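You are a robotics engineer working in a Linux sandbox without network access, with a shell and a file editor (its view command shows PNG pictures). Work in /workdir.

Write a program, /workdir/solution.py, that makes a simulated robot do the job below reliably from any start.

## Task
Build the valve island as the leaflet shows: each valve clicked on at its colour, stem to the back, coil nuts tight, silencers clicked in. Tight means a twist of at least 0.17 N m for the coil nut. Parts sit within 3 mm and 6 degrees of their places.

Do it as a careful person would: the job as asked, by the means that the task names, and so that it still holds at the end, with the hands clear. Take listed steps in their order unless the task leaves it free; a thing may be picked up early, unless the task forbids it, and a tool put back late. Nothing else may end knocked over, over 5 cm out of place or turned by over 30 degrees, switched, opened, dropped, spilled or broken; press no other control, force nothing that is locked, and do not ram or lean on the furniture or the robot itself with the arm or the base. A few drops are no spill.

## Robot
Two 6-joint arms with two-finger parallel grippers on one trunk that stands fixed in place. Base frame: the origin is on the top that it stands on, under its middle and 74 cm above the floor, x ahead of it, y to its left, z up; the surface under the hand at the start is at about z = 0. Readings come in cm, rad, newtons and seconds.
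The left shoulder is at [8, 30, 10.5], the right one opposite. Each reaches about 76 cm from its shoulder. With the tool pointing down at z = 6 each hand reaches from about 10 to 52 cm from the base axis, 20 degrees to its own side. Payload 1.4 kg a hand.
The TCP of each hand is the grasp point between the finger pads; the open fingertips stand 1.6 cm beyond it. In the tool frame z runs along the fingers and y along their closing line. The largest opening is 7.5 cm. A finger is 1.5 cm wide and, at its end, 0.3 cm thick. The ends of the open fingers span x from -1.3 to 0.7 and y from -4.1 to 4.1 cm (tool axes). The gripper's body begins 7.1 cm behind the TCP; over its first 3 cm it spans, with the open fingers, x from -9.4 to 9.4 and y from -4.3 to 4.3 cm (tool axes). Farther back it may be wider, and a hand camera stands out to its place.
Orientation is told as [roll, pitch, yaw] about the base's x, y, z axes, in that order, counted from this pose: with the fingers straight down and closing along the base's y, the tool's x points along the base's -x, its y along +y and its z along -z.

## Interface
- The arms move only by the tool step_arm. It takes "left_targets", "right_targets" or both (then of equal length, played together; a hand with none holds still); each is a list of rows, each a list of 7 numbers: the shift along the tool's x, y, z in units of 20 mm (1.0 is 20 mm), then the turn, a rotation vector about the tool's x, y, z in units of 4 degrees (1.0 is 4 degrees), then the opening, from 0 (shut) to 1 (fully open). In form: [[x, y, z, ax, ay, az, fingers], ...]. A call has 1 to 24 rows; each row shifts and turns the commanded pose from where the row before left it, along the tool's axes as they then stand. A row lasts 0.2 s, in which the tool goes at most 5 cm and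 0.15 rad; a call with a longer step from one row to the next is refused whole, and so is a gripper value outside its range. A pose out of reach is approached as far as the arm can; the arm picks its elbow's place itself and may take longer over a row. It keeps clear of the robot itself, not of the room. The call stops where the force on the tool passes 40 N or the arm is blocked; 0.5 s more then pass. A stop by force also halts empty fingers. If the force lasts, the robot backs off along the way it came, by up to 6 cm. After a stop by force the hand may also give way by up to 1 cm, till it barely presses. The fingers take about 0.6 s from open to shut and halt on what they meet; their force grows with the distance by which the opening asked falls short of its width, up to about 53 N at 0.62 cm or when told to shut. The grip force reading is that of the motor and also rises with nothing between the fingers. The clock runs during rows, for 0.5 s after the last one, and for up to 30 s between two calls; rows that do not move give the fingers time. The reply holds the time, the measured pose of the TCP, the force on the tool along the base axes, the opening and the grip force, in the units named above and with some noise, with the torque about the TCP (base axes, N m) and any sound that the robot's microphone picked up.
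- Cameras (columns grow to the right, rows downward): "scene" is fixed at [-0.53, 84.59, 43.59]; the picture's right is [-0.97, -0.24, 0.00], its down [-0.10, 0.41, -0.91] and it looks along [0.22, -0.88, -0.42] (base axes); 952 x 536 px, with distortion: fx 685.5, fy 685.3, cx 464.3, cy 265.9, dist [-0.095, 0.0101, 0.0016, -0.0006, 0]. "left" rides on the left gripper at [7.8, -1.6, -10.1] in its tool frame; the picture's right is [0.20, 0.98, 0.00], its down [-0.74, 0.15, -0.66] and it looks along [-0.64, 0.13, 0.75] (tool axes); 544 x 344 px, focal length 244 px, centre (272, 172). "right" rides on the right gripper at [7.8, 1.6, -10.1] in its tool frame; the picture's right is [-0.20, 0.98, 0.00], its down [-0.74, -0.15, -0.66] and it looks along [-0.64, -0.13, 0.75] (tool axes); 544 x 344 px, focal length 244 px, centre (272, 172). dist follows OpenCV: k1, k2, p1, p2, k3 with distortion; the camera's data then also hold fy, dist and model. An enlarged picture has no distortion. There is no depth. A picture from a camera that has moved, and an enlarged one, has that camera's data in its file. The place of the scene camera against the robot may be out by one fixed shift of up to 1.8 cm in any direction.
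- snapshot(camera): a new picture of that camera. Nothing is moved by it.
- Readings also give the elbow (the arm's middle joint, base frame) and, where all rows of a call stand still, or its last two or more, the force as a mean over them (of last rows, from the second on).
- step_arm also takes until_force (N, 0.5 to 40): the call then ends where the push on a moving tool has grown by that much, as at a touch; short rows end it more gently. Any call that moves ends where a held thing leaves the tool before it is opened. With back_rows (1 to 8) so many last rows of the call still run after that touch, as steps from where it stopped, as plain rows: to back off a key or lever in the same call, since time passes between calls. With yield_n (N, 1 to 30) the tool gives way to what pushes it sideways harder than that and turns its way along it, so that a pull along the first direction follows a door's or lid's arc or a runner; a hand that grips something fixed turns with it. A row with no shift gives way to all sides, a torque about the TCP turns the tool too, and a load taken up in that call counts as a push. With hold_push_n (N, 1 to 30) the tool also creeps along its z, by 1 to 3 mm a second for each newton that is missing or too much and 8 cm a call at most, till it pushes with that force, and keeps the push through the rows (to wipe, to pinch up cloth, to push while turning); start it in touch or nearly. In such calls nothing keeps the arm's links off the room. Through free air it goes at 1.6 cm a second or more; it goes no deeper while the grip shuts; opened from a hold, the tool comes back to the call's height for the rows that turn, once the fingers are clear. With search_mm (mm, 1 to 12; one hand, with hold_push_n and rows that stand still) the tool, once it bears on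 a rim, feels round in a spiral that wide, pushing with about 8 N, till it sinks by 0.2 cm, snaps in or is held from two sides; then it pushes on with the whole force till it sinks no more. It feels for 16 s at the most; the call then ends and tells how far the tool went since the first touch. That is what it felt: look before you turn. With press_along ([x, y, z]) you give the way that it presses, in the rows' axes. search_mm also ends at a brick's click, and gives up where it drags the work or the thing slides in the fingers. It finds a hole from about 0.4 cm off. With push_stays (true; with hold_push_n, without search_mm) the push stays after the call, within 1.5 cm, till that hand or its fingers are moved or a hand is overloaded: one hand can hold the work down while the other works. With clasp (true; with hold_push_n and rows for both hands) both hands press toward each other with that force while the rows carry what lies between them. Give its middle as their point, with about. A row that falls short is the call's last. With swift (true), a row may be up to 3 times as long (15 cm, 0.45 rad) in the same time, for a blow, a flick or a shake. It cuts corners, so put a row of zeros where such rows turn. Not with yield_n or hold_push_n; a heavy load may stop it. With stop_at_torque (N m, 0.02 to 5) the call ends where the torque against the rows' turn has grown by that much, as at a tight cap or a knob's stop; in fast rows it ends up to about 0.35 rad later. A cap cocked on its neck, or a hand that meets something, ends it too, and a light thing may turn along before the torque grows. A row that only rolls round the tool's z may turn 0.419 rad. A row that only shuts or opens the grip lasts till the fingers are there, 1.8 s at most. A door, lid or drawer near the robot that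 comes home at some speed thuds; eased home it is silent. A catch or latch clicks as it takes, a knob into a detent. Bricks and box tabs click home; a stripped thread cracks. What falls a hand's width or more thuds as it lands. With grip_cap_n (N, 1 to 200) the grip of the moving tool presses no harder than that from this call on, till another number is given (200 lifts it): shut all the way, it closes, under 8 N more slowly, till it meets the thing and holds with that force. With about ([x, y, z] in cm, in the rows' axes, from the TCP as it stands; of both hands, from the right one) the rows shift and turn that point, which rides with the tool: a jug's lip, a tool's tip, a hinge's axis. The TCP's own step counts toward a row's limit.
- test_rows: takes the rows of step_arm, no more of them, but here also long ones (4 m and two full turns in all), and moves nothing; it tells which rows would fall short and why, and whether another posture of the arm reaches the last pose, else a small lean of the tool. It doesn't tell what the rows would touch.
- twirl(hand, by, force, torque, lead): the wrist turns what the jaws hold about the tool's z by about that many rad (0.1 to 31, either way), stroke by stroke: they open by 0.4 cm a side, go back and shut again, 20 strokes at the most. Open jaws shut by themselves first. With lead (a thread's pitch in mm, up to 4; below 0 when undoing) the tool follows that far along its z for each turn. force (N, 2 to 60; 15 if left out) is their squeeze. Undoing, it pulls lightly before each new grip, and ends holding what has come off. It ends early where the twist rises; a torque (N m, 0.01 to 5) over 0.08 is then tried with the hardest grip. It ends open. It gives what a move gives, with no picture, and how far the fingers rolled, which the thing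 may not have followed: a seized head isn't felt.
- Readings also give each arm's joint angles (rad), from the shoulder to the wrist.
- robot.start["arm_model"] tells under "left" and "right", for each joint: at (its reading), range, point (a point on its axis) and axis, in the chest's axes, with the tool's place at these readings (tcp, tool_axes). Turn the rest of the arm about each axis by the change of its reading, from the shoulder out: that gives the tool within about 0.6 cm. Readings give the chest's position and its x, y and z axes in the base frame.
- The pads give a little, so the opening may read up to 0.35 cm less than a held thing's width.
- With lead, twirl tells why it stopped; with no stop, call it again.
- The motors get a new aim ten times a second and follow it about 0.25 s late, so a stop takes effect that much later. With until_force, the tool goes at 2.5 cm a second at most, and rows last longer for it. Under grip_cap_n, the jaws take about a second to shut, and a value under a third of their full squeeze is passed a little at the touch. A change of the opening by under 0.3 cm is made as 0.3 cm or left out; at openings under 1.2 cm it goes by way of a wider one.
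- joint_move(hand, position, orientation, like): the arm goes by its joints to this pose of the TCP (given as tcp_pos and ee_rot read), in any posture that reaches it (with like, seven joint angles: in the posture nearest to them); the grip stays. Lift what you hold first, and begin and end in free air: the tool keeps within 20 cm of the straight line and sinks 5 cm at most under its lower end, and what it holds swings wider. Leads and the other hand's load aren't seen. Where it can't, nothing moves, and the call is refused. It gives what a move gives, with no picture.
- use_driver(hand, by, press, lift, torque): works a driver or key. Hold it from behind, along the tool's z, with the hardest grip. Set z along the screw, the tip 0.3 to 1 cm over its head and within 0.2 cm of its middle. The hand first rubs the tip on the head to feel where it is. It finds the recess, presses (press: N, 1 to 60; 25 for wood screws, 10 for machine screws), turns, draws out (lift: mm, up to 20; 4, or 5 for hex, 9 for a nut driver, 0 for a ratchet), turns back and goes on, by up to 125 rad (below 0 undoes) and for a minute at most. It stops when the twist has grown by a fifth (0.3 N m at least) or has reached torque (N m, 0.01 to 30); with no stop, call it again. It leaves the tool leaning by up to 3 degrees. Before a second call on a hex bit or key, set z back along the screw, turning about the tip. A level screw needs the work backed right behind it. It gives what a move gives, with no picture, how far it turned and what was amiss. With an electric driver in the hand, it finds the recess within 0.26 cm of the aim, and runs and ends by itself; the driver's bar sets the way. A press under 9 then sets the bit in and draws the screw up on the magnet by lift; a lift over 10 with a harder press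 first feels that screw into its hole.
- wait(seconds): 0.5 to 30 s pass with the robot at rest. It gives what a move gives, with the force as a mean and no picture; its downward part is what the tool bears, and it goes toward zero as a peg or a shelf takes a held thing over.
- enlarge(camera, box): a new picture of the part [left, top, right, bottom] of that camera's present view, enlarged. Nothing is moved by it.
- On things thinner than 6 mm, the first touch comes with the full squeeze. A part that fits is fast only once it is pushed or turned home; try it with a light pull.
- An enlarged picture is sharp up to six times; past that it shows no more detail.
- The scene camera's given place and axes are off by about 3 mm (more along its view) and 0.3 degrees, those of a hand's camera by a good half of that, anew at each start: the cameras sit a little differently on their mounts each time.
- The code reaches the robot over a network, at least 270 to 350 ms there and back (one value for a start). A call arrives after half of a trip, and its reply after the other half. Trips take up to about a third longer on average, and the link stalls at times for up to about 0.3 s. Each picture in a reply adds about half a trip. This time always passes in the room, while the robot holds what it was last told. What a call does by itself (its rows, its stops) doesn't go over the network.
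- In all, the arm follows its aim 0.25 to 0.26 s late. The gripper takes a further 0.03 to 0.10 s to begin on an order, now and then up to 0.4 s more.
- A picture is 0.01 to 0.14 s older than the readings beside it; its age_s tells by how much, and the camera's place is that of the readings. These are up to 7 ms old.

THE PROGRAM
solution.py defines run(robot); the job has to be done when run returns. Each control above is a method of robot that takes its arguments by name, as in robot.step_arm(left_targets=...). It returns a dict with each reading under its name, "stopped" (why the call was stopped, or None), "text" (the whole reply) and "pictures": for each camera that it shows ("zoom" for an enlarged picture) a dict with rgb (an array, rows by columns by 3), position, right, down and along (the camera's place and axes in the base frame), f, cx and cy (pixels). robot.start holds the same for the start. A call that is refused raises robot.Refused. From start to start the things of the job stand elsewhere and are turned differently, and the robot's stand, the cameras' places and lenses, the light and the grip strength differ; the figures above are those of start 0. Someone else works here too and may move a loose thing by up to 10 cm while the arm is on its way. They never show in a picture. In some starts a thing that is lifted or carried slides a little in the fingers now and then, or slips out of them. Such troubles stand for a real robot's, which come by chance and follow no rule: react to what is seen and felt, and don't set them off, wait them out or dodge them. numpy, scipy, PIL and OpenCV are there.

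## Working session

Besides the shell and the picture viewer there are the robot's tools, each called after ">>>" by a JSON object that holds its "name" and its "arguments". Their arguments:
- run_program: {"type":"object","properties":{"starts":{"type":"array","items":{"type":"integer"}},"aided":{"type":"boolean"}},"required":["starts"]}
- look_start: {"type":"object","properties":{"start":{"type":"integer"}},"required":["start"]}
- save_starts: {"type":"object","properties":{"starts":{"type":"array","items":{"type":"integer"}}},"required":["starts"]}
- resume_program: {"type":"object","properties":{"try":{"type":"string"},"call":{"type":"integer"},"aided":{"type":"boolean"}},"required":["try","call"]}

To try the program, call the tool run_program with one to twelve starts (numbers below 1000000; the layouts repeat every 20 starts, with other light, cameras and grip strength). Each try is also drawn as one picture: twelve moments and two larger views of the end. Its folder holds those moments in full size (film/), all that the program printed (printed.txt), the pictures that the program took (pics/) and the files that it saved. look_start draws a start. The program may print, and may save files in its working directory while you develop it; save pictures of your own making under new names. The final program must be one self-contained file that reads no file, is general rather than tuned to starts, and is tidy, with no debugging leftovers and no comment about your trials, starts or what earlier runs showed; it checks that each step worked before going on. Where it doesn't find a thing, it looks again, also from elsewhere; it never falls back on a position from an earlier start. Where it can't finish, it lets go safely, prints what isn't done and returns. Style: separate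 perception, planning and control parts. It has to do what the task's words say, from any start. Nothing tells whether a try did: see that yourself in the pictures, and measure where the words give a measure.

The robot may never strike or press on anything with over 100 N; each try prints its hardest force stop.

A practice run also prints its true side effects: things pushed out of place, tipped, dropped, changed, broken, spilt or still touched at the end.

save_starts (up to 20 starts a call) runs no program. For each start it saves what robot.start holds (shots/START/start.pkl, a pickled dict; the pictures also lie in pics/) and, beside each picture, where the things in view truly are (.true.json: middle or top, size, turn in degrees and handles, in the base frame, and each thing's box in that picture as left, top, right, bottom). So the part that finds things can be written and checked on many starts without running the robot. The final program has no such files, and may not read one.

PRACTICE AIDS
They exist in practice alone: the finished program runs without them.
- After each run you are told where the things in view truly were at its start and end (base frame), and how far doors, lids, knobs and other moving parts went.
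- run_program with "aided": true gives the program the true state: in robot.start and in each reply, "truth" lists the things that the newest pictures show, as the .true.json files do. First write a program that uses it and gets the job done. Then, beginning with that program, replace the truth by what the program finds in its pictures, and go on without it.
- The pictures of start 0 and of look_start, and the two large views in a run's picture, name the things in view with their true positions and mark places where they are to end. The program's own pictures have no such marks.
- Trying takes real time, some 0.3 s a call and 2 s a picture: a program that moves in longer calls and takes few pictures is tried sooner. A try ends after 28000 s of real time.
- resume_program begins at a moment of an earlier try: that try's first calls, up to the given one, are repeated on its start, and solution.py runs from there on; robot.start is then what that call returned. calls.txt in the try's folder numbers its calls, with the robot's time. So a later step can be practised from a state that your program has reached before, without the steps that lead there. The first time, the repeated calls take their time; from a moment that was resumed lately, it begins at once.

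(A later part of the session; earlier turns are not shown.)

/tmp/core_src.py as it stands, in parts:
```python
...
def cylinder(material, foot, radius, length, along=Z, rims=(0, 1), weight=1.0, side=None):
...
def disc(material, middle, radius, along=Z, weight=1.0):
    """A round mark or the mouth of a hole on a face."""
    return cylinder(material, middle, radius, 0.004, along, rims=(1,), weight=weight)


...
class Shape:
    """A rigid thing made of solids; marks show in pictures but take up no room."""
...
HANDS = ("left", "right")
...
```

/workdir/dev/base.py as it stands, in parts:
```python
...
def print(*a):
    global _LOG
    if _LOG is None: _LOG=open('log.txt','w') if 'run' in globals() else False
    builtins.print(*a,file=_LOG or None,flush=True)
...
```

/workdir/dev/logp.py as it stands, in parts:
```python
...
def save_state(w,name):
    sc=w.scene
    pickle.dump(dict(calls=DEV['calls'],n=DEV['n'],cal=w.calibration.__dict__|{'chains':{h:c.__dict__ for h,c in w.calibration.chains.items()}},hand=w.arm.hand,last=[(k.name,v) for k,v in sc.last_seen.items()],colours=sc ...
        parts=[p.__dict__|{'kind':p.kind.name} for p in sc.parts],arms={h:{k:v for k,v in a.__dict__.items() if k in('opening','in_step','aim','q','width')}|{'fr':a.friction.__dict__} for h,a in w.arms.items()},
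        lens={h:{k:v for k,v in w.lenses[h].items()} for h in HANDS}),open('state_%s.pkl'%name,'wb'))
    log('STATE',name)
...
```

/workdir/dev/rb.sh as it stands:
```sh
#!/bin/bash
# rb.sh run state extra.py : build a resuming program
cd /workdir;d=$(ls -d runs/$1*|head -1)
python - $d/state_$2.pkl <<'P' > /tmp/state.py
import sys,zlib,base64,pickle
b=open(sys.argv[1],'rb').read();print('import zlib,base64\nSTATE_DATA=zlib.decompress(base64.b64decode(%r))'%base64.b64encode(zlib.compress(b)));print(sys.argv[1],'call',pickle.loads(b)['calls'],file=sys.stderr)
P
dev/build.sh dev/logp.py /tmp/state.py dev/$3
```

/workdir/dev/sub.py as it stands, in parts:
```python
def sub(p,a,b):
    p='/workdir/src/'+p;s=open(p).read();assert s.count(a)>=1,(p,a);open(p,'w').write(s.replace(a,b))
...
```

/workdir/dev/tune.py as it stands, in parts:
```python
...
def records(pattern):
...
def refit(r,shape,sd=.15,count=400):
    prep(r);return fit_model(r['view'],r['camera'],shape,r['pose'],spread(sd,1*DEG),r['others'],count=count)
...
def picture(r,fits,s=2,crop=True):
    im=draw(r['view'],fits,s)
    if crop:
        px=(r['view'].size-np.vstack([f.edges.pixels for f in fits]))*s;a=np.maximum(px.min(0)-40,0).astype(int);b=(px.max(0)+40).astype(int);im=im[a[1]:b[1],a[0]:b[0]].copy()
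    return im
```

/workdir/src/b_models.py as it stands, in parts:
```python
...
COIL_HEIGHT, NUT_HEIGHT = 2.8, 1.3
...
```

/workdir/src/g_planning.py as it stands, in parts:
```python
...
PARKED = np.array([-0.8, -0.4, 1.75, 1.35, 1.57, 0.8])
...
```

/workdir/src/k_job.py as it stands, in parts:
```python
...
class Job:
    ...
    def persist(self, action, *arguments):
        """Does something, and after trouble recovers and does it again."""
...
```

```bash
cat > src/j_fitting.py <<'E'


# ======================================================================================
# Control: mounting parts on the manifold, and tightening the nuts
# ======================================================================================

NUDGES = 0.15 * np.array([0 * X, 0 * X, X, -X, Y, -Y])
SEAT_SHIFT, SEAT_TURN = 0.22, 4 * DEG
RUNNING_GRIP, WIDE_OF_NUT = 25, 5.2
SEATING_TWIST, TIGHT_TWIST, MOST_TURNS = 0.13, 0.33, 10


class Fitter(Worker):
    """A worker that also mounts parts."""

    def see_island(self, seat, more=()):
        """Measures the hand against the manifold, from a picture round a seat."""
        shot = self.shoot(np.vstack([moved(seat, CROSS * (4, 7, 3)), *more]))
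        if not self.scene.sight_manifold(shot):
            shot = self.shoot()
            if not self.scene.sight_manifold(shot):
                raise Trouble("the manifold was not seen")
        self.arm.trim_by(shot)
        return shot

    def _see_held_at(self, y):
        part = self.held
        self.see_grip(self.see_island(seat_pose(self.scene, part.kind, y), moved(self.arm.pose @ part.grip, part.kind.shape.corners)))

    def _goal(self, y, above, nudge=0):
        """The tool's pose that has the held part over its seat."""
        kind = self.held.kind
        return shifted(nearest_tool(kind, seat_pose(self.scene, kind, y, above), self.held.grip, self.arm.pose), nudge)

    def _height(self, y):
        """How far the held part is above its seat."""
        return (self.arm.pose @ self.held.grip - seat_pose(self.scene, self.held.kind, y))[2, 3]

    def _click(self, tool, point, most):
        """Presses ever harder at a point of the tool. Tells whether a click was heard."""
        self.arm.clicked = False
        for force in np.arange(10, most + 1, 3):
            self.arm.press(tool, -force * Z, point)
            log("   push", force, (self.arm.pose - tool)[:3, 3], self.arm.reply[self.arm.hand + "_ft_force"], self.arm.clicked)  #dev
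            if self.arm.clicked or (self.arm.pose - tool)[2, 3] < -0.3:
                break
        return self.arm.clicked

    def _enter(self, y):
        """Brings the held part onto its pins or stem, or into its hole. Tells whether it has clicked home."""
        arm, seat = self.arm, self.held.kind.seat
        for nudge in NUDGES:
            self._see_held_at(y)
            arm.line(self._goal(y, seat.entry + 0.35, nudge), 0.8, rest=1)
            arm.settle(self._goal(y, seat.entry + 0.35, nudge), 0.06, tries=4)
            self._see_held_at(y)
            log("  over", err(self, arm, seat_pose(self.scene, self.held.kind, y)), truth_of(self.held, arm.pose @ self.held.grip))  #dev
            arm.settle(self._goal(y, seat.entry + 0.35, nudge), 0.06, tries=4)
            arm.line(self._goal(y, seat.entry - 0.5, nudge), 0.3, free=False)
            arm.press(self._goal(y, seat.entry - 0.5), -4 * Z, self.held.grip[:3, 3])
            log("  entered", err(self, arm, seat_pose(self.scene, self.held.kind, y)), arm.reply[arm.hand + "_ft_force"])  #dev
            if seat.push and self._height(y) < seat.entry - 0.1:
                if self._click(self._goal(y, 0), self.held.grip[:3, 3], 22):
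                    return True
                self._see_held_at(y)
            if self._height(y) < seat.entry - (0.1 if self.held.kind is NUT else 0.25):
                return False
            arm.relax()
            self.rise(1)
        raise Trouble("the %s does not go on" % self.held.kind.name)

    def mount(self, move):
        """Puts the held part on its seat, and checks that it is home."""
        arm, part, y = self.arm, self.held, move.place.y
        kind, put = part.kind, move.put
        if kind is NUT:
            yaws = plan_stroke(self.scene, arm.hand, y)
            put = nearest_tool(NUT, move.place.pose, part.grip, upright_tools(move.place.pose, 0, yaws[:1])[0])
        self.hover(arm.hand, put, move.place.rise)
        home = self._enter(y) or not kind.seat.push
        if kind is COIL:
            arm.line(self._goal(y, 0), 0.5, free=False)
            arm.press(self._goal(y, 0), -3 * Z, part.grip[:3, 3])
        elif kind is NUT:
            self._start_thread(y, yaws)
        self.release(seat_pose(self.scene, kind, y), rise_over(kind, np.eye(4)) + (kind is not NUT))
        if kind is NUT:
            part.seat = y
        else:
            self.secure(part, y, home)

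    def secure(self, part, y, home=True):
        """Looks whether a part sits on its seat, presses it down if it stands proud, and notes how it is left."""
        part.seat = None
        for _ in range(3):
            off = self.inspect(part, y)
            if off is None:
                self.scene.forget(part, part.middle, True)
                raise Trouble("the %s is not on its seat" % part.kind.name)
            if np.abs(off[:2]).max() > 0.4 or abs(off[5]) > SEAT_TURN:
                break
            if home and off[2] < SEAT_SHIFT and np.abs(off[3:]).max() < SEAT_TURN:
                part.seat, part.pose = y, seat_pose(self.scene, part.kind, y)
                return
            self.press_down(part, y)
            home = True
        part.mishaps += 1
        raise Trouble("the %s does not sit well" % part.kind.name)

    def inspect(self, part, y):
        """A part's small step from its seat, seen from where the hand is or else from elsewhere; None if it is not there."""
        seat = seat_pose(self.scene, part.kind, y)
        for attempt in range(3):
            if attempt:
                self.look_at(moved(seat, part.kind.shape.solids[0].corners), 17)
            shot = self.shoot(moved(seat, CROSS * (4, 7, 4)))
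            off = self.scene.off_seat(shot, part, y) if self.scene.sight_manifold(shot) else None
            if off is not None:
                return off
        return None

    def press_down(self, part, y):
        """Presses on the top of a part with the fingertips."""
        hand, tool, opening = plan_press(self.scene, part, y)
        if hand is None:
            raise Trouble("the %s cannot be pressed" % part.kind.name)
        proud, clear = part.pose[2, 3] - part.kind.seat.z, rise_over(part.kind, np.eye(4))
        grasp = inverse(seat_pose(self.scene, part.kind, y)) @ tool
        self.hover(hand, tool, clear, opening)
        self.see_island(seat_pose(self.scene, part.kind, y))
        arm, tool = self.arm, seat_pose(self.scene, part.kind, y) @ grasp
        arm.line(shifted(tool, (proud + 0.5) * Z), 1.0, rest=1)
        arm.settle(shifted(tool, (proud + 0.5) * Z), 0.1, tries=3)
        arm.line(tool, 0.3, free=False)
        if part.kind.seat.push:
            self._click(tool, FINGER_TIP * Z, part.kind.seat.push)
        else:
            arm.press(tool, -5 * Z, FINGER_TIP * Z)
        arm.relax()
        self.rise(clear)

    def _turn(self, y, tip, yaws, speed=2.4, **options):
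        """Turns the hand about the stem at a station, with the fingertips at a height above the coil."""
        self.arm.follow(self.arm.posture(upright_tools(seat_pose(self.scene, NUT, y), tip, yaws)), speed, **options)

    def _start_thread(self, y, yaws):
        """Gives the held nut a first stroke, leaning on it lightly."""
        tip = self.arm.pose[2, 3] - FINGER_TIP - NUT.seat.z
        self.arm.relax()
        self.arm.fingers(0, RUNNING_GRIP)
        self._turn(y, tip - 0.25, yaws, free=False)

    def _grip_nut(self, y, yaw):
        arm, tool = self.arm, upright_tools(seat_pose(self.scene, NUT, y), NUT_GRIP, [yaw])[0]
        arm.line(tool, 0.8)
        arm.settle(tool, 0.15, tries=3)
        arm.fingers(0, RUNNING_GRIP)
        if abs(arm.width - 2.25) > 0.35:
            raise Trouble("the nut was not gripped well")

    def _stroke(self, y, yaws, idle):
        """One clockwise stroke on the nut: with a light grip while it runs, and in small firm steps once it seats.

        Idle holds the twists that were read while it ran. Returns how many yaws were passed, and whether it is tight.
        """
        arm, done, firm_steps, tight_steps = self.arm, 0, 0, 0
        while done < len(yaws) and tight_steps < 2:
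            step = 1 if firm_steps else 35 if len(idle) < 14 else 12
            self._turn(y, NUT_GRIP - 0.1, yaws[done:done + step], free=False)
            done += step
            twist = arm.twist - (np.median(idle) if idle else 0.1)
            log("   twist %.2f %.2f" % (arm.twist, twist), done, "lead %.3f" % (arm.chain.backward(arm.aim) - arm.q)[5], arm.width)  #dev
            if twist > SEATING_TWIST:
                if not firm_steps:
                    arm.fingers(0, FIRM_GRIP)
                else:
                    tight_steps += (twist > TIGHT_TWIST) + (twist > TIGHT_TWIST + 0.08)
                firm_steps = 6
            elif firm_steps:
                firm_steps -= 1
                if not firm_steps:
                    arm.fingers(0, RUNNING_GRIP)
            else:
                idle.append(arm.twist)
        return min(done, len(yaws)), tight_steps >= 2

    def tighten(self, nut):
        """Runs a nut down stroke by stroke until its twist is well over what is asked, and checks that it is down."""
        y, idle, tight = nut.seat, [], False
        strokes = {hand: plan_stroke(self.scene, hand, y) for hand in HANDS}
        hand = max(HANDS, key=lambda hand: len(strokes[hand]) + 20 * (hand == self.arm.hand))
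        yaws, seat = strokes[hand], seat_pose(self.scene, NUT, y)
        self.hover(hand, upright_tools(seat, NUT_GRIP, yaws[:1])[0], 3, WIDE_OF_NUT)
        for number in range(int(MOST_TURNS * FULL / np.ptp(yaws))):
            if number in (0, 1) or number % 4 == 0:
                self.see_island(seat)
            self._grip_nut(y, yaws[0])
            done, tight = self._stroke(y, yaws[1:], idle)
            self.arm.relax()
            self.arm.fingers(WIDE_OF_NUT)
            if tight:
                break
            self._turn(y, NUT_GRIP + 0.2, yaws[done::-1], TRAVEL_SPEED)
        self.rise(3)
        off = self.inspect(nut, y)
        log("tighten", number, tight, off)  #dev
        if off is None:
            self.scene.forget(nut, nut.middle, True)
        if off is None or not tight or off[2] > SEAT_SHIFT:
            raise Trouble("a coil nut is not tight")
        nut.tight = True
E
cat > src/k_job.py <<'E'


# ======================================================================================
# The job
# ======================================================================================

PATIENCE = 8


class Job:
    """Takes the leaflet's steps in their order, and tries each again after trouble."""

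    def __init__(self, robot):
        self.robot, self.fitter = robot, Fitter(robot)
        self.scene = self.fitter.scene

    def steps(self):
        """Each kind of part with the seats that it goes on."""
        valves = [(VALVES[colour], (y,)) for colour, y in zip(self.scene.colours, STATIONS)]
        return [(GASKET, STATIONS), *valves, (COIL, STATIONS), (NUT, STATIONS), (SILENCER, PORTS)]

    def open_seats(self, kind, seats):
        return [y for y in seats if not any(p.kind is kind and p.seat == y and p.tight for p in self.scene.parts)]

    def persist(self, action, *arguments):
        """Does something, and after trouble recovers and does it again."""
        for attempt in range(PATIENCE):
            try:
                if attempt:
                    self.fitter.recover()
                return action(*arguments)
            except (Trouble, self.robot.Refused) as trouble:
                log("TROUBLE", trouble)  #dev
                reason = str(trouble)
        raise Trouble(reason)

    def survey(self):
        self.fitter.survey(0.0 if self.scene.colours is None and not self.fitter.balance else 0.15)

    def next_move(self, kind, goals):
        """Has a hand take a part, unless one is held, and tells where that part goes."""
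        fitter, scene = self.fitter, self.scene
        move = None
        if fitter.held is None:
            if not scene.loose(kind) or kind in scene.last_seen:
                fitter.find(kind)
            for coil in scene.loose(kind) if kind is COIL else ():
                fitter.read_label(coil)
            move = plan_move(scene, scene.loose(kind), goals, fitter.random)
            if move is None:
                fitter.look_round(scene.loose(kind))
                raise Trouble("no %s can be gripped" % kind.name)
            fitter.take(move)
            move = adapted(scene, move)
        move = move or plan_held(scene, fitter.held, fitter.arm.hand, fitter.arm.width, goals, fitter.random)
        if move is None:
            raise Trouble("there is no way to put the %s down" % kind.name)
        return move

    def install(self, kind, seats):
        """Gets one more part of a kind onto one of the seats, by way of the table if it must be gripped anew."""
        fitter, parts = self.fitter, self.scene.parts
        for _ in range(6):
            started = [p for p in parts if p.kind is kind and p.mounted and not p.tight]
            if started:
                return fitter.tighten(started[0])
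            move = self.next_move(kind, [seat_of(self.scene, kind, y) for y in seats])
            if not move.place.final:
                fitter.set_down(move)
                continue
            fitter.mount(move)
            if move.part.tight:
                return None
        raise Trouble("the %s cannot be brought to its seat" % kind.name)

    def build(self):
        if self.scene.colours is None:  #dev
            self.persist(self.survey)
            save_state(self.fitter, "survey")  #dev
        for kind, seats in self.steps():
            while left := self.open_seats(kind, seats):
                self.persist(self.install, kind, left)
                save_state(self.fitter, "p%d" % sum(p.mounted for p in self.scene.parts))  #dev
        self.persist(self.fitter.park)


def run(robot):
    job = Job(robot)
    job.build()
E
python - <<'E'
def sub(f,a,b,n=1):
    s=open(f).read();assert s.count(a)==1,(f,a,s.count(a));open(f,'w').write(s.replace(a,b))
sub('/workdir/src/e_scene.py','''        self.grip, self.seat, self.mishaps = None, None, 0
''','''        self.grip, self.seat, self.tight, self.mishaps = None, None, kind is not NUT, 0
''')
sub('/workdir/src/i_skills.py','''    def read_label(self''','''    def look_round(self, parts):
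        """Looks again at parts and at the room round them, from two places each."""
        for part in parts:
            shots = [self.look_at(part.middle + CROSS * (4, 4, 0), 20, np.array([unit(Z + way)])) for way in (
                self.random.uniform(-1, 1, 3) * (1, 1, 0) * np.array([[1], [-1]]))]
            self.scene.search(list(filter(None, shots)))
            self.scene.carve(filter(None, shots))
            self.locate(part)

    def read_label(self''')
f='/workdir/dev/logp.py'
sub(f,'''            if r.get('stopped')''','''            if r.get('stopped')''')
sub(f,'''colours=sc.colours,rack=sc.rack,unseen''','''hand=w.arm.hand,last=[(k.name,v) for k,v in sc.last_seen.items()],colours=sc.colours,rack=sc.rack,unseen''')
sub(f,'''    DEV['calls']=c['calls']''','''    w.arm=w.arms[c.get('hand','left')];sc.last_seen={K[k]:v for k,v in c.get('last',[])}
    DEV['calls']=c['calls']''')
sub(f,"w=Worker.__new__(Worker)","w=Fitter.__new__(Fitter)")
sub(f,"p=Part(None,None,0);","p=Part(K[d['kind']],None,0);")
sub(f,"a.reply=robot.start\n","a.reply=robot.start;a.twist=0\n")
open(f,'a').write('''
_run=run
def run(robot):
    if 'STATE_DATA' in globals():
        job=Job.__new__(Job);job.fitter=resumed(robot,'');job.robot=job.fitter.robot;job.scene=job.fitter.scene
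        if 'prepare' in globals(): prepare(job)
        job.build()
    else: _run(Spy(robot))
    log('END')
''')
E
cat > dev/build.sh <<'E'
#!/bin/bash
# build.sh: final program.  build.sh extra...: development program with logging and extras
cd /workdir
if [ $# -eq 0 ]; then cat src/[a-z]_*.py | grep -v '#dev$' > solution.py; else cat src/[a-z]_*.py "$@" > solution.py; fi
python -m py_compile solution.py
E
cat > dev/e8.py <<'E'
def prepare(job):
    sc=job.scene
    for p in sc.parts:
        if p.mounted: p.pose=seat_pose(sc,p.kind,p.seat)
E
dev/rb.sh 020 coils e8.py; python -m pyflakes solution.py | head -20
```

```text
def sub(p,a,b):
    p='/workdir/src/'+p;s=open(p).read();assert s.count(a)>=1,(p,a);open(p,'w').write(s.replace(a,b))
def span(p,a,z,b):
    """replace from marker a up to (not including) marker z"""
    p='/workdir/src/'+p;s=open(p).read();i=s.index(a);j=len(s) if z is None else s.index(z,i+1);open(p,'w').write(s[:i]+b+s[j:])runs/020_start10/state_coils.pkl call 325
python3.13: No module named pyflakes
```

```bash
cd /workdir; python - <<'E'
import sys;sys.path.insert(0,'dev')
from sub import *
sub('k_job.py','''        if self.scene.colours is None:  #dev
            self.persist(self.survey)
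            save_state(self.fitter, "survey")  #dev
''','''        self.persist(self.survey)
        save_state(self.fitter, "survey")  #dev
''')
s=open('dev/logp.py').read().replace("        if 'prepare' in","        job.survey=lambda:None\n        if 'prepare' in");open('dev/logp.py','w').write(s)
E
dev/rb.sh 020 coils e8.py
```

```text
runs/020_start10/state_coils.pkl call 325
```

>>> {"name": "resume_program", "arguments": {"try": "020_start10", "call": 325, "aided": true}}

```text
start 10: the program crashed; ended at 694 s after 0 calls; force stops 0; side effects: none; picture: runs/025_start10/film.png
truly, at the start (base frame, cm): black gasket middle [43.2, 18.8, 1.6], turned -90.0 degrees; solenoid coil middle [11.4, -9.3, 1.4], turned -30.0 degrees; black gasket middle [43.2, 12.8, 1.6], turned -90.0 degrees; solenoid coil middle [30.1, -11.6, 1.4], turned 71.0 degrees; black gasket middle [43.2, 6.8, 1.6], turned -90.0 degrees; solenoid coil middle [36.2, -5.1, 1.4], turned 145.0 degrees; red valve middle [33.1, 7.1, 1.6], turned 32.0 degrees; coil nut middle [17.2, 10.6, 0.7], turned 7.0 degrees; yellow valve middle [26.0, 27.3, 3.4], turned -64.0 degrees; coil nut middle [36.5, 22.5, 0.7], turned -172.0 degrees; blue valve middle [34.2, 15.8, 3.4], turned -81.0 degrees; coil nut middle [34.6, 29.4, 0.7], turned 117.0 degrees; silencer middle [43.2, 0.8, 2.9], turned -90.0 degrees; silencer middle [37.6, -14.6, 0.9], turned -110.0 degrees; new element middle [20.7, -29.0, 1.7], turned -90.0 degrees; filter bowl middle [20.7, -42.0, 8.2], turned -90.0 degrees
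truly, at the end (base frame, cm): black gasket middle [24.2, 2.0, 2.8], turned -90.0 degrees; solenoid coil middle [25.2, 1.9, 7.4], turned -90.0 degrees; black gasket middle [24.2, 13.6, 2.8], turned -90.0 degrees; solenoid coil middle [25.2, 7.8, 7.4], turned -90.0 degrees; black gasket middle [24.2, 7.8, 2.8], turned -90.0 degrees; solenoid coil middle [25.2, 13.7, 7.4], turned -91.0 degrees; red valve middle [24.2, 13.6, 6.4], turned -90.0 degrees; coil nut middle [17.2, 10.6, 0.7], turned 7.0 degrees; yellow valve middle [24.2, 7.8, 6.4], turned -90.0 degrees; blue valve middle [24.2, 2.0, 6.4], turned -90.0 degrees; coil nut middle [34.6, 29.4, 0.7], turned 117.0 degrees; silencer middle [43.2, 0.8, 2.9], turned -90.0 degrees; silencer middle [37.6, -14.6, 0.9], turned -110.0 degrees; valve head body middle [24.9, 55.0, 3.3], turned -90.0 degrees; valve ball middle [38.7, 46.0, 2.1], turned -90.0 degrees; valve ball middle [38.7, 50.4, 2.1], turned -90.0 degrees
Traceback (most recent call last):
  File "solution.py", line 2489, in run
    job.build()
    ~~~~~~~~~^^
  File "solution.py", line 2403, in build
    self.persist(self.install, kind, left)
    ~~~~~~~~~~~~^^^^^^^^^^^^^^^^^^^^^^^^^^
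  File "solution.py", line 2357, in persist
    raise Trouble(reason)
<run_path>.Trouble: no free route
```

```bash
cd /workdir; grep -v "twist" runs/025*/log.txt | cut -c1-200; tail -5 runs/025*/printed.txt
```

```text
[0 c325 p79] STATE survey
[0 c325 p79] TROUBLE no free route
[0 c325 p79] TROUBLE no free route
[0 c325 p79] TROUBLE no free route
[0 c325 p79] TROUBLE no free route
[0 c325 p79] TROUBLE no free route
[0 c325 p79] TROUBLE no free route
[0 c325 p79] TROUBLE no free route
[0 c325 p79] TROUBLE no free route
    self.persist(self.install, kind, left)
    ~~~~~~~~~~~~^^^^^^^^^^^^^^^^^^^^^^^^^^
  File "solution.py", line 2357, in persist
    raise Trouble(reason)
<run_path>.Trouble: no free route
```

```bash
cd /workdir; python - <<'E'
s=open('dev/logp.py').read().replace("w.arms[c.get('hand','left')]","w.arms[c.get('hand',max(HANDS,key=lambda h:np.abs(w.arms[h].q-PARKED).max()))]");open('dev/logp.py','w').write(s)
import pickle,glob
c=pickle.load(open(glob.glob('runs/020*/state_coils.pkl')[0],'rb'));print(c['arms'])
E
dev/rb.sh 020 coils e8.py
```

```text
{'left': {'opening': 3.9400000000000004, 'in_step': True, 'aim': array([[ 9.94233137e-02, -9.40474553e-01,  3.24996340e-01,
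         2.34640245e+01],
       [-9.47937402e-01,  9.78371543e-03,  3.18306394e-01,
         4.32680638e+01],
       [-3.02538736e-01, -3.39723262e-01, -8.90538275e-01,
         2.40476210e+01],
       [ 0.00000000e+00,  0.00000000e+00,  0.00000000e+00,
         1.00000000e+00]]), 'q': array([-0.81192496, -0.40880764,  1.732368  ,  1.35300173,  1.56140519,
        0.79249797]), 'width': 3.94, 'fr': {'state': array([[ 0.00383993,  0.002     ],
       [ 0.0080904 ,  0.01513882],
       [ 0.00741087,  0.01500393],
       [-0.00453408,  0.0117382 ],
       [ 0.00180932,  0.00720013],
       [ 0.00751564,  0.01468981]]), 'covariance': array([[[ 7.47549408e-07,  4.37395686e-07],
        [ 4.37395686e-07,  5.62810645e-07]],

       [[ 4.87049413e-06,  4.50585702e-06],
        [ 4.50585702e-06,  4.62361526e-06]],

       [[ 6.37674044e-06,  5.99109562e-06],
        [ 5.99109562e-06,  6.08754845e-06]],

       [[ 1.04448889e-05, -1.01167700e-05],
        [-1.01167700e-05,  1.02759794e-05]],

       [[ 3.75555051e-06,  3.37922773e-06],
        [ 3.37922773e-06,  3.47715378e-06]],

       [[ 4.87360740e-06, -4.49996429e-06],
        [-4.49996429e-06,  4.60822329e-06]]])}}, 'right': {'opening': 3.9400000000000004, 'in_step': True, 'aim': array([[ 0.99843078,  0.04075355, -0.03840741, 24.74354363],
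       [ 0.0423796 , -0.99819642,  0.0425191 ,  9.34619335],
       [-0.03660533, -0.04408007, -0.99835715, 14.09332584],
       [ 0.        ,  0.        ,  0.        ,  1.        ]]), 'q': array([ 1.19873239,  0.55597765,  1.02939266,  1.51745335,  1.51986244,
       -1.98459695]), 'width': 3.94, 'fr': {'state': array([[-0.00131691,  0.00402932],
       [ 0.00450457,  0.02288003],
       [-0.01940315,  0.00889219],
       [ 0.01032909,  0.0101628 ],
       [ 0.00115097,  0.00695474],
       [ 0.00094214,  0.00975462]]), 'covariance': array([[[ 1.22724032e-06,  7.24407093e-07],
        [ 7.24407093e-07,  8.50223928e-07]],

       [[ 1.14892496e-06, -8.38709631e-07],
        [-8.38709631e-07,  9.38659826e-07]],

       [[ 7.68815177e-07, -4.77284212e-07],
        [-4.77284212e-07,  6.29752518e-07]],

       [[ 3.95171117e-05,  2.26046302e-05],
        [ 2.26046302e-05,  2.68327506e-05]],

       [[ 6.05938809e-06,  4.14750941e-06],
        [ 4.14750941e-06,  4.62548372e-06]],

       [[ 1.36953354e-05,  4.75081113e-06],
        [ 4.75081113e-06,  6.98769232e-06]]])}}}
runs/020_start10/state_coils.pkl call 325
```

>>> {"name": "resume_program", "arguments": {"try": "020_start10", "call": 325, "aided": true}}

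```text
start 10: the program crashed; ended at 1915 s after 513 calls; force stops 0; side effects: island blue is still touched; picture: runs/026_start10/film.png
truly, at the start (base frame, cm): black gasket middle [43.2, 18.8, 1.6], turned -90.0 degrees; solenoid coil middle [11.4, -9.3, 1.4], turned -30.0 degrees; black gasket middle [43.2, 12.8, 1.6], turned -90.0 degrees; solenoid coil middle [30.1, -11.6, 1.4], turned 71.0 degrees; black gasket middle [43.2, 6.8, 1.6], turned -90.0 degrees; solenoid coil middle [36.2, -5.1, 1.4], turned 145.0 degrees; red valve middle [33.1, 7.1, 1.6], turned 32.0 degrees; coil nut middle [17.2, 10.6, 0.7], turned 7.0 degrees; yellow valve middle [26.0, 27.3, 3.4], turned -64.0 degrees; coil nut middle [36.5, 22.5, 0.7], turned -172.0 degrees; blue valve middle [34.2, 15.8, 3.4], turned -81.0 degrees; coil nut middle [34.6, 29.4, 0.7], turned 117.0 degrees; silencer middle [43.2, 0.8, 2.9], turned -90.0 degrees; silencer middle [37.6, -14.6, 0.9], turned -110.0 degrees; new element middle [20.7, -29.0, 1.7], turned -90.0 degrees; filter bowl middle [20.7, -42.0, 8.2], turned -90.0 degrees
truly, at the end (base frame, cm): black gasket middle [24.2, 2.0, 2.8], turned -90.0 degrees; solenoid coil middle [25.2, 2.0, 7.4], turned -90.0 degrees; black gasket middle [24.2, 13.6, 2.8], turned -90.0 degrees; solenoid coil middle [25.2, 7.8, 7.4], turned -90.0 degrees; black gasket middle [24.2, 7.8, 2.8], turned -91.0 degrees; solenoid coil middle [25.2, 13.6, 7.4], turned -91.0 degrees; red valve middle [24.2, 13.6, 6.4], turned -91.0 degrees; coil nut middle [25.2, 13.6, 9.4], turned -174.0 degrees; yellow valve middle [24.2, 7.8, 6.4], turned -91.0 degrees; blue valve middle [24.2, 2.0, 6.4], turned -90.0 degrees; coil nut middle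 [25.2, 7.8, 9.4], turned -50.0 degrees; silencer middle [43.2, 0.8, 2.9], turned -90.0 degrees; silencer middle [37.6, -14.6, 0.9], turned -110.0 degrees; baffle nut middle [20.7, -42.0, 9.4], turned -90.0 degrees; filter bowl middle [20.7, -42.0, 8.2], turned -90.0 degrees; bowl guard middle [20.7, -42.0, 7.7], turned -90.0 degrees
Traceback (most recent call last):
  File "solution.py", line 2489, in run
    job.build()
    ~~~~~~~~~^^
  File "solution.py", line 2403, in build
    self.persist(self.install, kind, left)
    ~~~~~~~~~~~~^^^^^^^^^^^^^^^^^^^^^^^^^^
  File "solution.py", line 2357, in persist
    raise Trouble(reason)
<run_path>.Trouble: the nut was not gripped well
```

```bash
cd /workdir; grep -v "twist" runs/026*/log.txt | cut -c1-200; tail -5 runs/026*/printed.txt
```

```text
[0 c325 p79] STATE survey
[722 c331 p80] take coil nut left shift [0.27 0.07 0.02] tilt 0 open 3.9 q 0.84 TRUTH [17.2, 10.6, 0.7] yaw 7.0 tilt 0 err [ 0.37  0.18 -0.05] -> 5.8
[732 c337 p80]   at grasp [-0.1   0.26 -0.1 ] width 2.28 2.4 52.9
[735 c339 p81]   grip q 0.90 share 0.97 [-0.48  0.14  0.07 -0.21 -2.69  0.  ]
[747 c342 p82]   grip q 0.85 share 0.96 [-0.19  0.04  0.01  0.2   5.58 -0.03]
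[755 c347 p83]   grip q 0.85 share 0.96 [-0.   -0.    0.    0.    0.13  0.  ]
[755 c347 p83]   over [0.02 0.02 1.3  0.13 0.33 0.  ] TRUTH [25.3, 13.4, 11.1] yaw -153.0 tilt 4 err [ 0.01  0.42 -0.35]
[760 c349 p83]   entered [-0.06  0.13  0.23  0.42  0.21  0.  ] [1.0, -0.7, 6.2]
[1107 c470 p88]   off seat coil nut q 0.79 0.84 share 0.99 [ 0.03 -0.03 -0.09  0.13 -0.21 -0.23] TRUTH [25.2, 13.6, 9.4] yaw -174.0 tilt 0 err [ 0.15  0.15 -0.04]
[1107 c470 p88] tighten 8 True [ 0.03 -0.03 -0.09  0.   -0.   -0.  ]
[1107 c470 p88] STATE p10
[1117 c473 p89] take coil nut left shift [-0.    0.01 -0.01] tilt 0 open 4.4 q 0.72 TRUTH [34.6, 29.4, 0.7] yaw 117.0 tilt 0 err [-0.09  0.18 -0.1 ] -> 0.0
[1124 c476 p89]   at grasp [0.03 0.01 0.03] width 2.18 2.4 52.8
[1126 c478 p90]   grip q 0.80 share 0.96 [-0.15  0.14  0.36 -0.17  2.81  0.  ]
[1136 c482 p92]   grip q 0.84 share 0.94 [-0.09 -0.01  0.13 -0.3   1.01  0.02]
[1141 c486 p94]   grip q 0.86 share 0.95 [ 0.03 -0.03 -0.08 -0.17 -0.34  0.01]
[1141 c486 p94]   over [-0.16  0.04  1.28 -0.23  0.13 -0.  ] TRUTH [25.0, 8.1, 10.9] yaw -26.0 tilt 4 err [ 0.15 -0.15 -0.17]
[1153 c492 p94]   entered [-0.14 -0.17  0.38 -0.42  0.23  0.  ] [1.7, -0.3, 5.3]
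[1759 c763 p104]   off seat coil nut q 0.71 0.72 share 0.99 [-0.01 -0.02 -0.11  0.14 -0.03  0.04] TRUTH [25.2, 7.8, 9.4] yaw -50.0 tilt 0 err [ 0.11  0.15 -0.06]
[1759 c763 p104] tighten 31 True [-0.01 -0.02 -0.11  0.   -0.    0.  ]
[1759 c763 p104] STATE p11
[1763 c765 p105] take coil nut left shift [0.07 0.04 0.  ] tilt 0 open 4.4 q 0.75 TRUTH [36.5, 22.5, 0.7] yaw -172.0 tilt 0 err [-0.08  0.13 -0.07] -> -5.8
[1769 c768 p105]   at grasp [ 0.12 -0.01  0.19] width 2.12 2.4 53.3
[1772 c770 p106]   grip q 0.80 share 0.94 [-0.1   0.09  0.55 -0.4  -1.7   0.  ]
[1784 c773 p107]   grip q 0.90 share 0.95 [-0.05  0.    0.08 -0.02 -0.11  0.  ]
[1793 c779 p108]   grip q 0.89 share 0.94 [-0.02 -0.    0.02  0.07 -0.06  0.  ]
[1793 c779 p108]   over [-0.15 -0.18  1.3  -0.22 -0.11 -0.  ] TRUTH [25.3, 2.0, 11.0] yaw -15.0 tilt 2 err [-0.17  0.02 -0.25]
[1805 c785 p108]   entered [-0.04 -0.11  0.55 -0.4   0.13  0.  ] [0.6, -1.0, 9.1]
[1812 c790 p108]    TEXT heard: thud
[1823 c795 p109] TROUBLE the nut was not gripped well
[1838 c802 p110] TROUBLE the nut was not gripped well
[1850 c808 p111] TROUBLE the nut was not gripped well
[1863 c814 p112] TROUBLE the nut was not gripped well
[1876 c820 p113] TROUBLE the nut was not gripped well
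[1889 c826 p114] TROUBLE the nut was not gripped well
[1901 c832 p115] TROUBLE the nut was not gripped well
[1914 c838 p116] TROUBLE the nut was not gripped well
    self.persist(self.install, kind, left)
    ~~~~~~~~~~~~^^^^^^^^^^^^^^^^^^^^^^^^^^
  File "solution.py", line 2357, in persist
    raise Trouble(reason)
<run_path>.Trouble: the nut was not gripped well
```

```bash
cd /workdir; cat dev/m.sh dev/tune.py; dev/m.sh 026 2 81 83 94 108; grep twist runs/026*/log.txt | sed -n '1,400p' | awk '{printf "%s/%s/%s ", $6,$7,$9} END{print ""}' | fold -w 220
```

```text
#!/bin/bash
# m.sh run cols n1 n2 ... : sheet of fitted pictures
d=$(ls -d /workdir/runs/$1* | head -1); c=$2; shift 2
python - $d $c "$@" <<'P'
import sys,cv2,numpy as np,glob,os
d=sys.argv[1];c=int(sys.argv[2]);ims=[]
for n in sys.argv[3:]:
    f=d+'/f%03d.jpg'%int(n) if n.isdigit() else d+'/'+n
    im=cv2.imread(f)
    if im is None: print('no',f);continue
    cv2.putText(im,n,(3,14),0,.5,(0,0,0),3);cv2.putText(im,n,(3,14),0,.5,(255,255,255),1);ims.append(im)
H=max(i.shape[0] for i in ims);W=max(i.shape[1] for i in ims)
ims=[cv2.copyMakeBorder(i,0,H-i.shape[0],0,W-i.shape[1],0) for i in ims]
while len(ims)%c: ims.append(ims[0]*0)
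cv2.imwrite('/workdir/v/a.png',np.vstack([np.hstack(ims[i:i+c]) for i in range(0,len(ims),c)]))
P
from lib import *
def records(pattern):
    out=[]
    for f in sorted(glob.glob('/workdir/runs/'+pattern+'/fits.pkl')):
        with open(f,'rb') as h:
            while True:
                try: r=pickle.load(h)
                except EOFError: break
                r['run']=f.split('/')[-2][:3];out.append(r)
    return out
K={k.name:k for k in NEEDED}
def prep(r):
    if 'view' not in r:
        r['view']=View({**r['pic'],'rgb':cv2.imdecode(r['pic']['rgb'],1)},r['balance'])
        r['others']=hand_bodies(r['tool'],r['width'])+[(K[n].shape,T) for n,T in r['parts'] if not(n==r['name'] and separation(T,r['pose'])[0]<1.5)]+[(TABLE,np.eye(4))]
        if r['name']!='manifold': r['others'].append((manifold_shape(r['colours']),r['manifold']))
    return r
def refit(r,shape,sd=.15,count=400):
    prep(r);return fit_model(r['view'],r['camera'],shape,r['pose'],spread(sd,1*DEG),r['others'],count=count)
def score(R,make,p):
    s=[]
    for r in R:
        f=refit(r,make(r,**p));e=f.edges
        s.append((e.nearest(e.linearised(f.pose)[0],1.2)[1]*e.weights).sum()/e.weights.sum())
    return np.mean(s)
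def scan(R,make,p,keys,steps=(-.1,-.05,0,.05,.1)):
    for k in keys:
        v=[score(R,make,p|{k:p[k]+d}) for d in steps];p[k]=round(p[k]+steps[int(np.argmax(v))],3);print(k,np.array(v),'->',p[k],flush=True)
    return p
def picture(r,fits,s=2,crop=True):
    im=draw(r['view'],fits,s)
    if crop:
        px=(r['view'].size-np.vstack([f.edges.pixels for f in fits]))*s;a=np.maximum(px.min(0)-40,0).astype(int);b=(px.max(0)+40).astype(int);im=im[a[1]:b[1],a[0]:b[0]].copy()
    return im
0.00/35/-0.020 -0.04/70/-0.020 0.04/105/-0.020 -0.04/35/-0.015 0.00/70/-0.019 -0.01/105/-0.015 -0.03/35/-0.014 -0.03/70/-0.010 -0.01/105/-0.012 0.00/35/-0.013 0.04/70/-0.015 0.05/105/-0.017 0.04/35/-0.013 -0.01/70/-0.016
 0.04/82/-0.017 -0.03/12/-0.015 -0.04/24/-0.011 0.00/36/-0.011 0.03/48/-0.012 0.03/60/-0.014 0.04/72/-0.013 0.02/84/-0.015 -0.02/12/-0.008 0.01/24/-0.011 -0.01/36/-0.011 0.00/48/-0.015 -0.01/60/-0.008 0.01/72/-0.015 0.00
/84/-0.013 0.01/12/-0.003 0.01/24/-0.009 0.02/36/-0.011 0.02/48/-0.012 0.01/60/-0.014 0.00/72/-0.005 -0.01/84/-0.008 0.01/12/0.002 0.01/24/-0.003 0.01/36/-0.013 0.33/48/-0.041 0.37/49/-0.045 0.40/50/-0.053 0.00/35/-0.015
 -0.04/35/-0.019 0.00/35/-0.011 0.01/35/-0.015 -0.00/35/-0.015 0.00/35/-0.016 -0.01/35/-0.015 -0.03/35/-0.016 0.01/35/-0.016 0.01/35/-0.015 -0.01/35/-0.016 -0.04/35/-0.020 0.00/35/-0.017 0.01/35/-0.016 -0.04/12/-0.014 -0
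.03/24/-0.017 -0.02/36/-0.016 -0.01/12/-0.018 0.01/24/-0.014 0.00/36/-0.012 0.01/12/-0.012 -0.02/24/-0.016 -0.01/36/-0.012 -0.01/12/-0.010 0.00/24/-0.012 -0.02/36/-0.013 0.00/12/-0.003 -0.01/24/-0.016 -0.01/36/-0.014 -0.
04/12/-0.016 0.00/24/-0.015 0.02/36/-0.013 -0.01/12/-0.013 0.02/24/-0.017 0.00/36/-0.012 -0.02/12/-0.013 0.00/24/-0.017 0.00/36/-0.012 -0.01/12/-0.013 -0.02/24/-0.012 -0.02/36/-0.012 -0.01/12/-0.018 0.05/24/-0.016 0.02/3
6/-0.013 0.01/12/-0.014 0.01/24/-0.021 -0.01/36/-0.018 0.00/12/-0.021 0.00/24/-0.018 -0.04/36/-0.016 -0.02/12/-0.018 0.00/24/-0.020 -0.01/36/-0.014 -0.02/12/-0.017 0.06/24/-0.023 0.17/36/-0.030 -0.04/12/-0.012 0.19/24/-0
.036 0.34/25/-0.046 0.27/26/-0.041 0.16/27/-0.035 0.07/12/-0.025 0.20/24/-0.038 0.34/25/-0.046 0.27/26/-0.045 0.20/27/-0.038 0.05/12/-0.022 0.21/24/-0.037 0.41/25/-0.055 0.30/26/-0.050 0.25/27/-0.043 0.09/12/-0.029 0.24/
24/-0.041 0.47/25/-0.064 0.42/26/-0.053 
```

View /workdir/v/a.png

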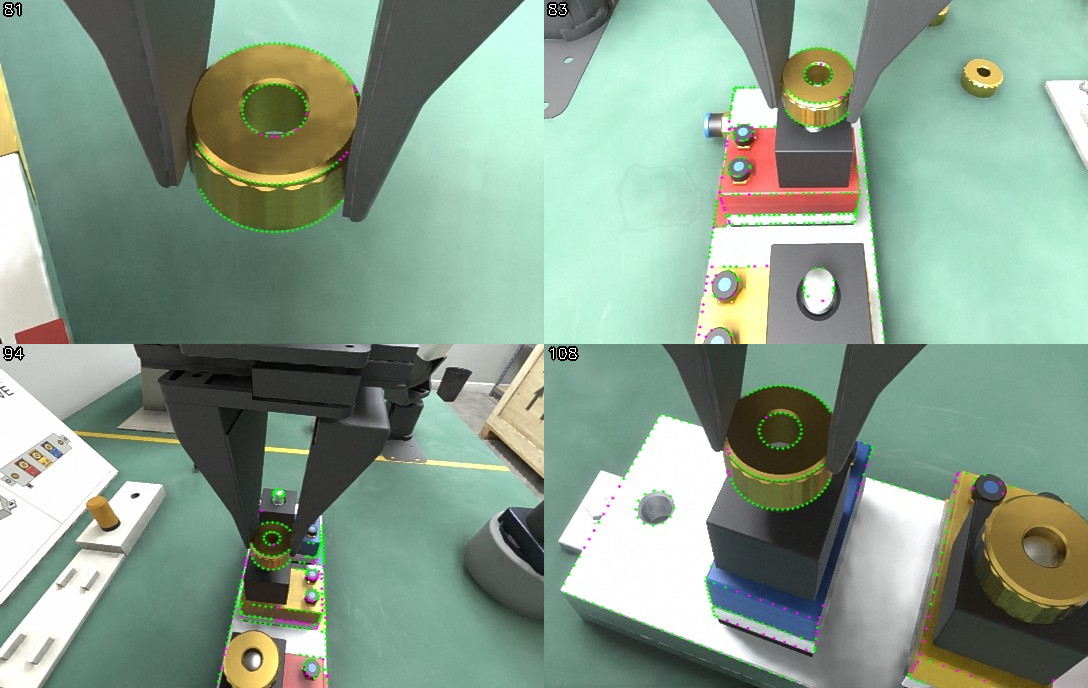

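```bash
cd /workdir; for d in runs/013*; do echo $d $(stat -c %y $d/pics/* | sort | sed -n '1p;$p' | cut -c12-19) $(stat -c %y $d/film.png $d/calls.txt| cut -c12-19); done; cat dev/lib.py; cat > dev/t2.py <<'E'
from tune import *
R=[r for r in records('02[0-6]*') if r['name']=='coil nut']
print([(r['run'],r['n'],round(r['pic']['f']),round(r['width'],1)) for r in R])
R=[r for r in R if r['pic']['f']>600]
def make(r,ro=1.18,c=.1,rt=1.1,rh=.55,cb=.1):
    return Shape([cylinder("polished brass", (0, 0, cb), ro, NUT_HEIGHT-c-cb, side="knurl",rims=(0,)),cylinder("polished brass",(0,0,NUT_HEIGHT-c),rt,c,rims=(1,))],[disc("any", (0, 0, NUT_HEIGHT), rh)])
ims=[]
for r in R[:6]:
    f=refit(r,make(r),.2);im=picture(r,[f],2);ims.append(cv2.resize(im,(480,480)));print(r['run'],r['n'],f.quality,(f.pose-r['pose'])[:3,3])
while len(ims)<6: ims.append(ims[0]*0)
cv2.imwrite('/workdir/v/a.png',np.vstack([np.hstack(ims[:3]),np.hstack(ims[3:6])]))
E
cd dev; python t2.py
```

```text
runs/013_start10 00:00:00 00:00:00 00:00:00 00:00:00
runs/013_start13 00:00:00 00:00:00 00:00:00 00:00:00
runs/013_start16 00:00:00 00:00:00 00:00:00 00:00:00
runs/013_start19 00:00:00 00:00:00 00:00:00 00:00:00
runs/013_start5 00:00:00 00:00:00 00:00:00 00:00:00
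runs/013_start8 00:00:00 00:00:00 00:00:00 00:00:00
import glob,os,pickle,sys,time,json
_src=''.join(open(f).read() for f in sorted(glob.glob('/workdir/src/[a-y]_*.py')))
def show(*a): pass
def log(*a): pass
open('/tmp/core_src.py','w').write(_src)
exec(compile(_src,'/tmp/core_src.py','exec'))
np.set_printoptions(precision=3,suppress=True,linewidth=170)
def rpose(r,h):
    a=r[h+'_ee_rot'];return frame(r[h+'_tcp_pos'],rotation(Z*a[2])@rotation(Y*a[1])@rotation(X*a[0])@np.diag([-1.,1,-1]))
def rcam(p):
    U,_,V=np.linalg.svd(np.c_[p['right'],p['down'],p['along']]);return frame(p['position'],U@V)
def draw(view,fits,s=1,img=None,flip=True):
    im=np.clip(view.rgb*view.balance,0,255).astype(np.uint8)[:,:,::-1].copy() if img is None else img
    if s!=1 and img is None: im=cv2.resize(im,None,fx=s,fy=s,interpolation=cv2.INTER_CUBIC)
    for f in fits:
        e=f.edges
        if e is None: continue
        px=view.project(moved(inverse(e.camera)@f.pose,e.points));w=e.nearest(e.linearised(f.pose)[0],1.5)[1]
        for p,k in zip(px,w): cv2.circle(im,(int((p[0]*s-.5)*16),int((p[1]*s-.5)*16)),12,(0,255,0) if k>.4 else (255,0,255),-1,cv2.LINE_AA,4)
    return im[::-1,::-1].copy() if flip else im
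def sheet(ims,cols,out='/workdir/v/a.png'):
    H=max(i.shape[0] for i in ims);W=max(i.shape[1] for i in ims)
    ims=[cv2.copyMakeBorder(i,0,H-i.shape[0],0,W-i.shape[1],cv2.BORDER_CONSTANT) for i in ims]
    while len(ims)%cols: ims.append(np.zeros_like(ims[0]))
    cv2.imwrite(out,np.vstack([np.hstack(ims[i:i+cols]) for i in range(0,len(ims),cols)]))
def label(im,t): cv2.putText(im,t,(3,14),0,.5,(0,0,0),3);cv2.putText(im,t,(3,14),0,.5,(255,255,255),1);return im
def load_survey(path):
    d=pickle.load(open(path,'rb'))
    for s in d['shots']: s['pic']['rgb']=cv2.imdecode(s['pic']['rgb'],1)
    return d
[('020', 80, 978, 3.1), ('020', 81, 978, 2.3), ('020', 82, 632, 2.3), ('020', 83, 610, 2.3), ('021', 82, 632, 2.3), ('021', 83, 610, 2.3), ('022', 82, 449, 2.3), ('022', 83, 457, 2.3), ('022', 84, 436, 5.2), ('022', 85, 429, 5.2), ('022', 86, 438, 5.2), ('022', 87, 438, 5.2), ('022', 88, 436, 5.2), ('022', 89, 436, 5.2), ('022', 90, 433, 5.2), ('022', 91, 435, 5.2), ('022', 92, 435, 5.2), ('022', 93, 429, 5.2), ('023', 82, 436, 2.3), ('023', 83, 428, 2.3), ('023', 84, 409, 5.2), ('023', 85, 412, 5.2), ('023', 86, 408, 5.2), ('023', 87, 409, 5.2), ('023', 88, 406, 5.2), ('023', 89, 409, 5.2), ('023', 90, 406, 5.2), ('023', 91, 404, 5.2), ('023', 92, 402, 5.2), ('023', 93, 401, 5.2), ('026', 80, 978, 3.9), ('026', 81, 978, 2.3), ('026', 82, 416, 2.3), ('026', 83, 416, 2.3), ('026', 88, 536, 5.2), ('026', 89, 978, 4.4), ('026', 90, 978, 2.2), ('026', 92, 244, 2.1), ('026', 94, 244, 2.1), ('026', 104, 616, 5.2), ('026', 105, 978, 4.4), ('026', 106, 978, 2.1), ('026', 107, 642, 2.1), ('026', 108, 642, 2.1)]
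020 80 0.5821875702530189 [0.058 0.198 0.451]
020 81 0.6023323707333176 [0.106 0.334 0.5  ]
020 82 0.5434831300748006 [-0.274 -0.043  0.429]
020 83 0.5949920767823463 [-0.331 -0.064  0.514]
021 82 0.5425205092233689 [-0.274 -0.044  0.427]
021 83 0.589910380682764 [-0.315 -0.062  0.488]
```

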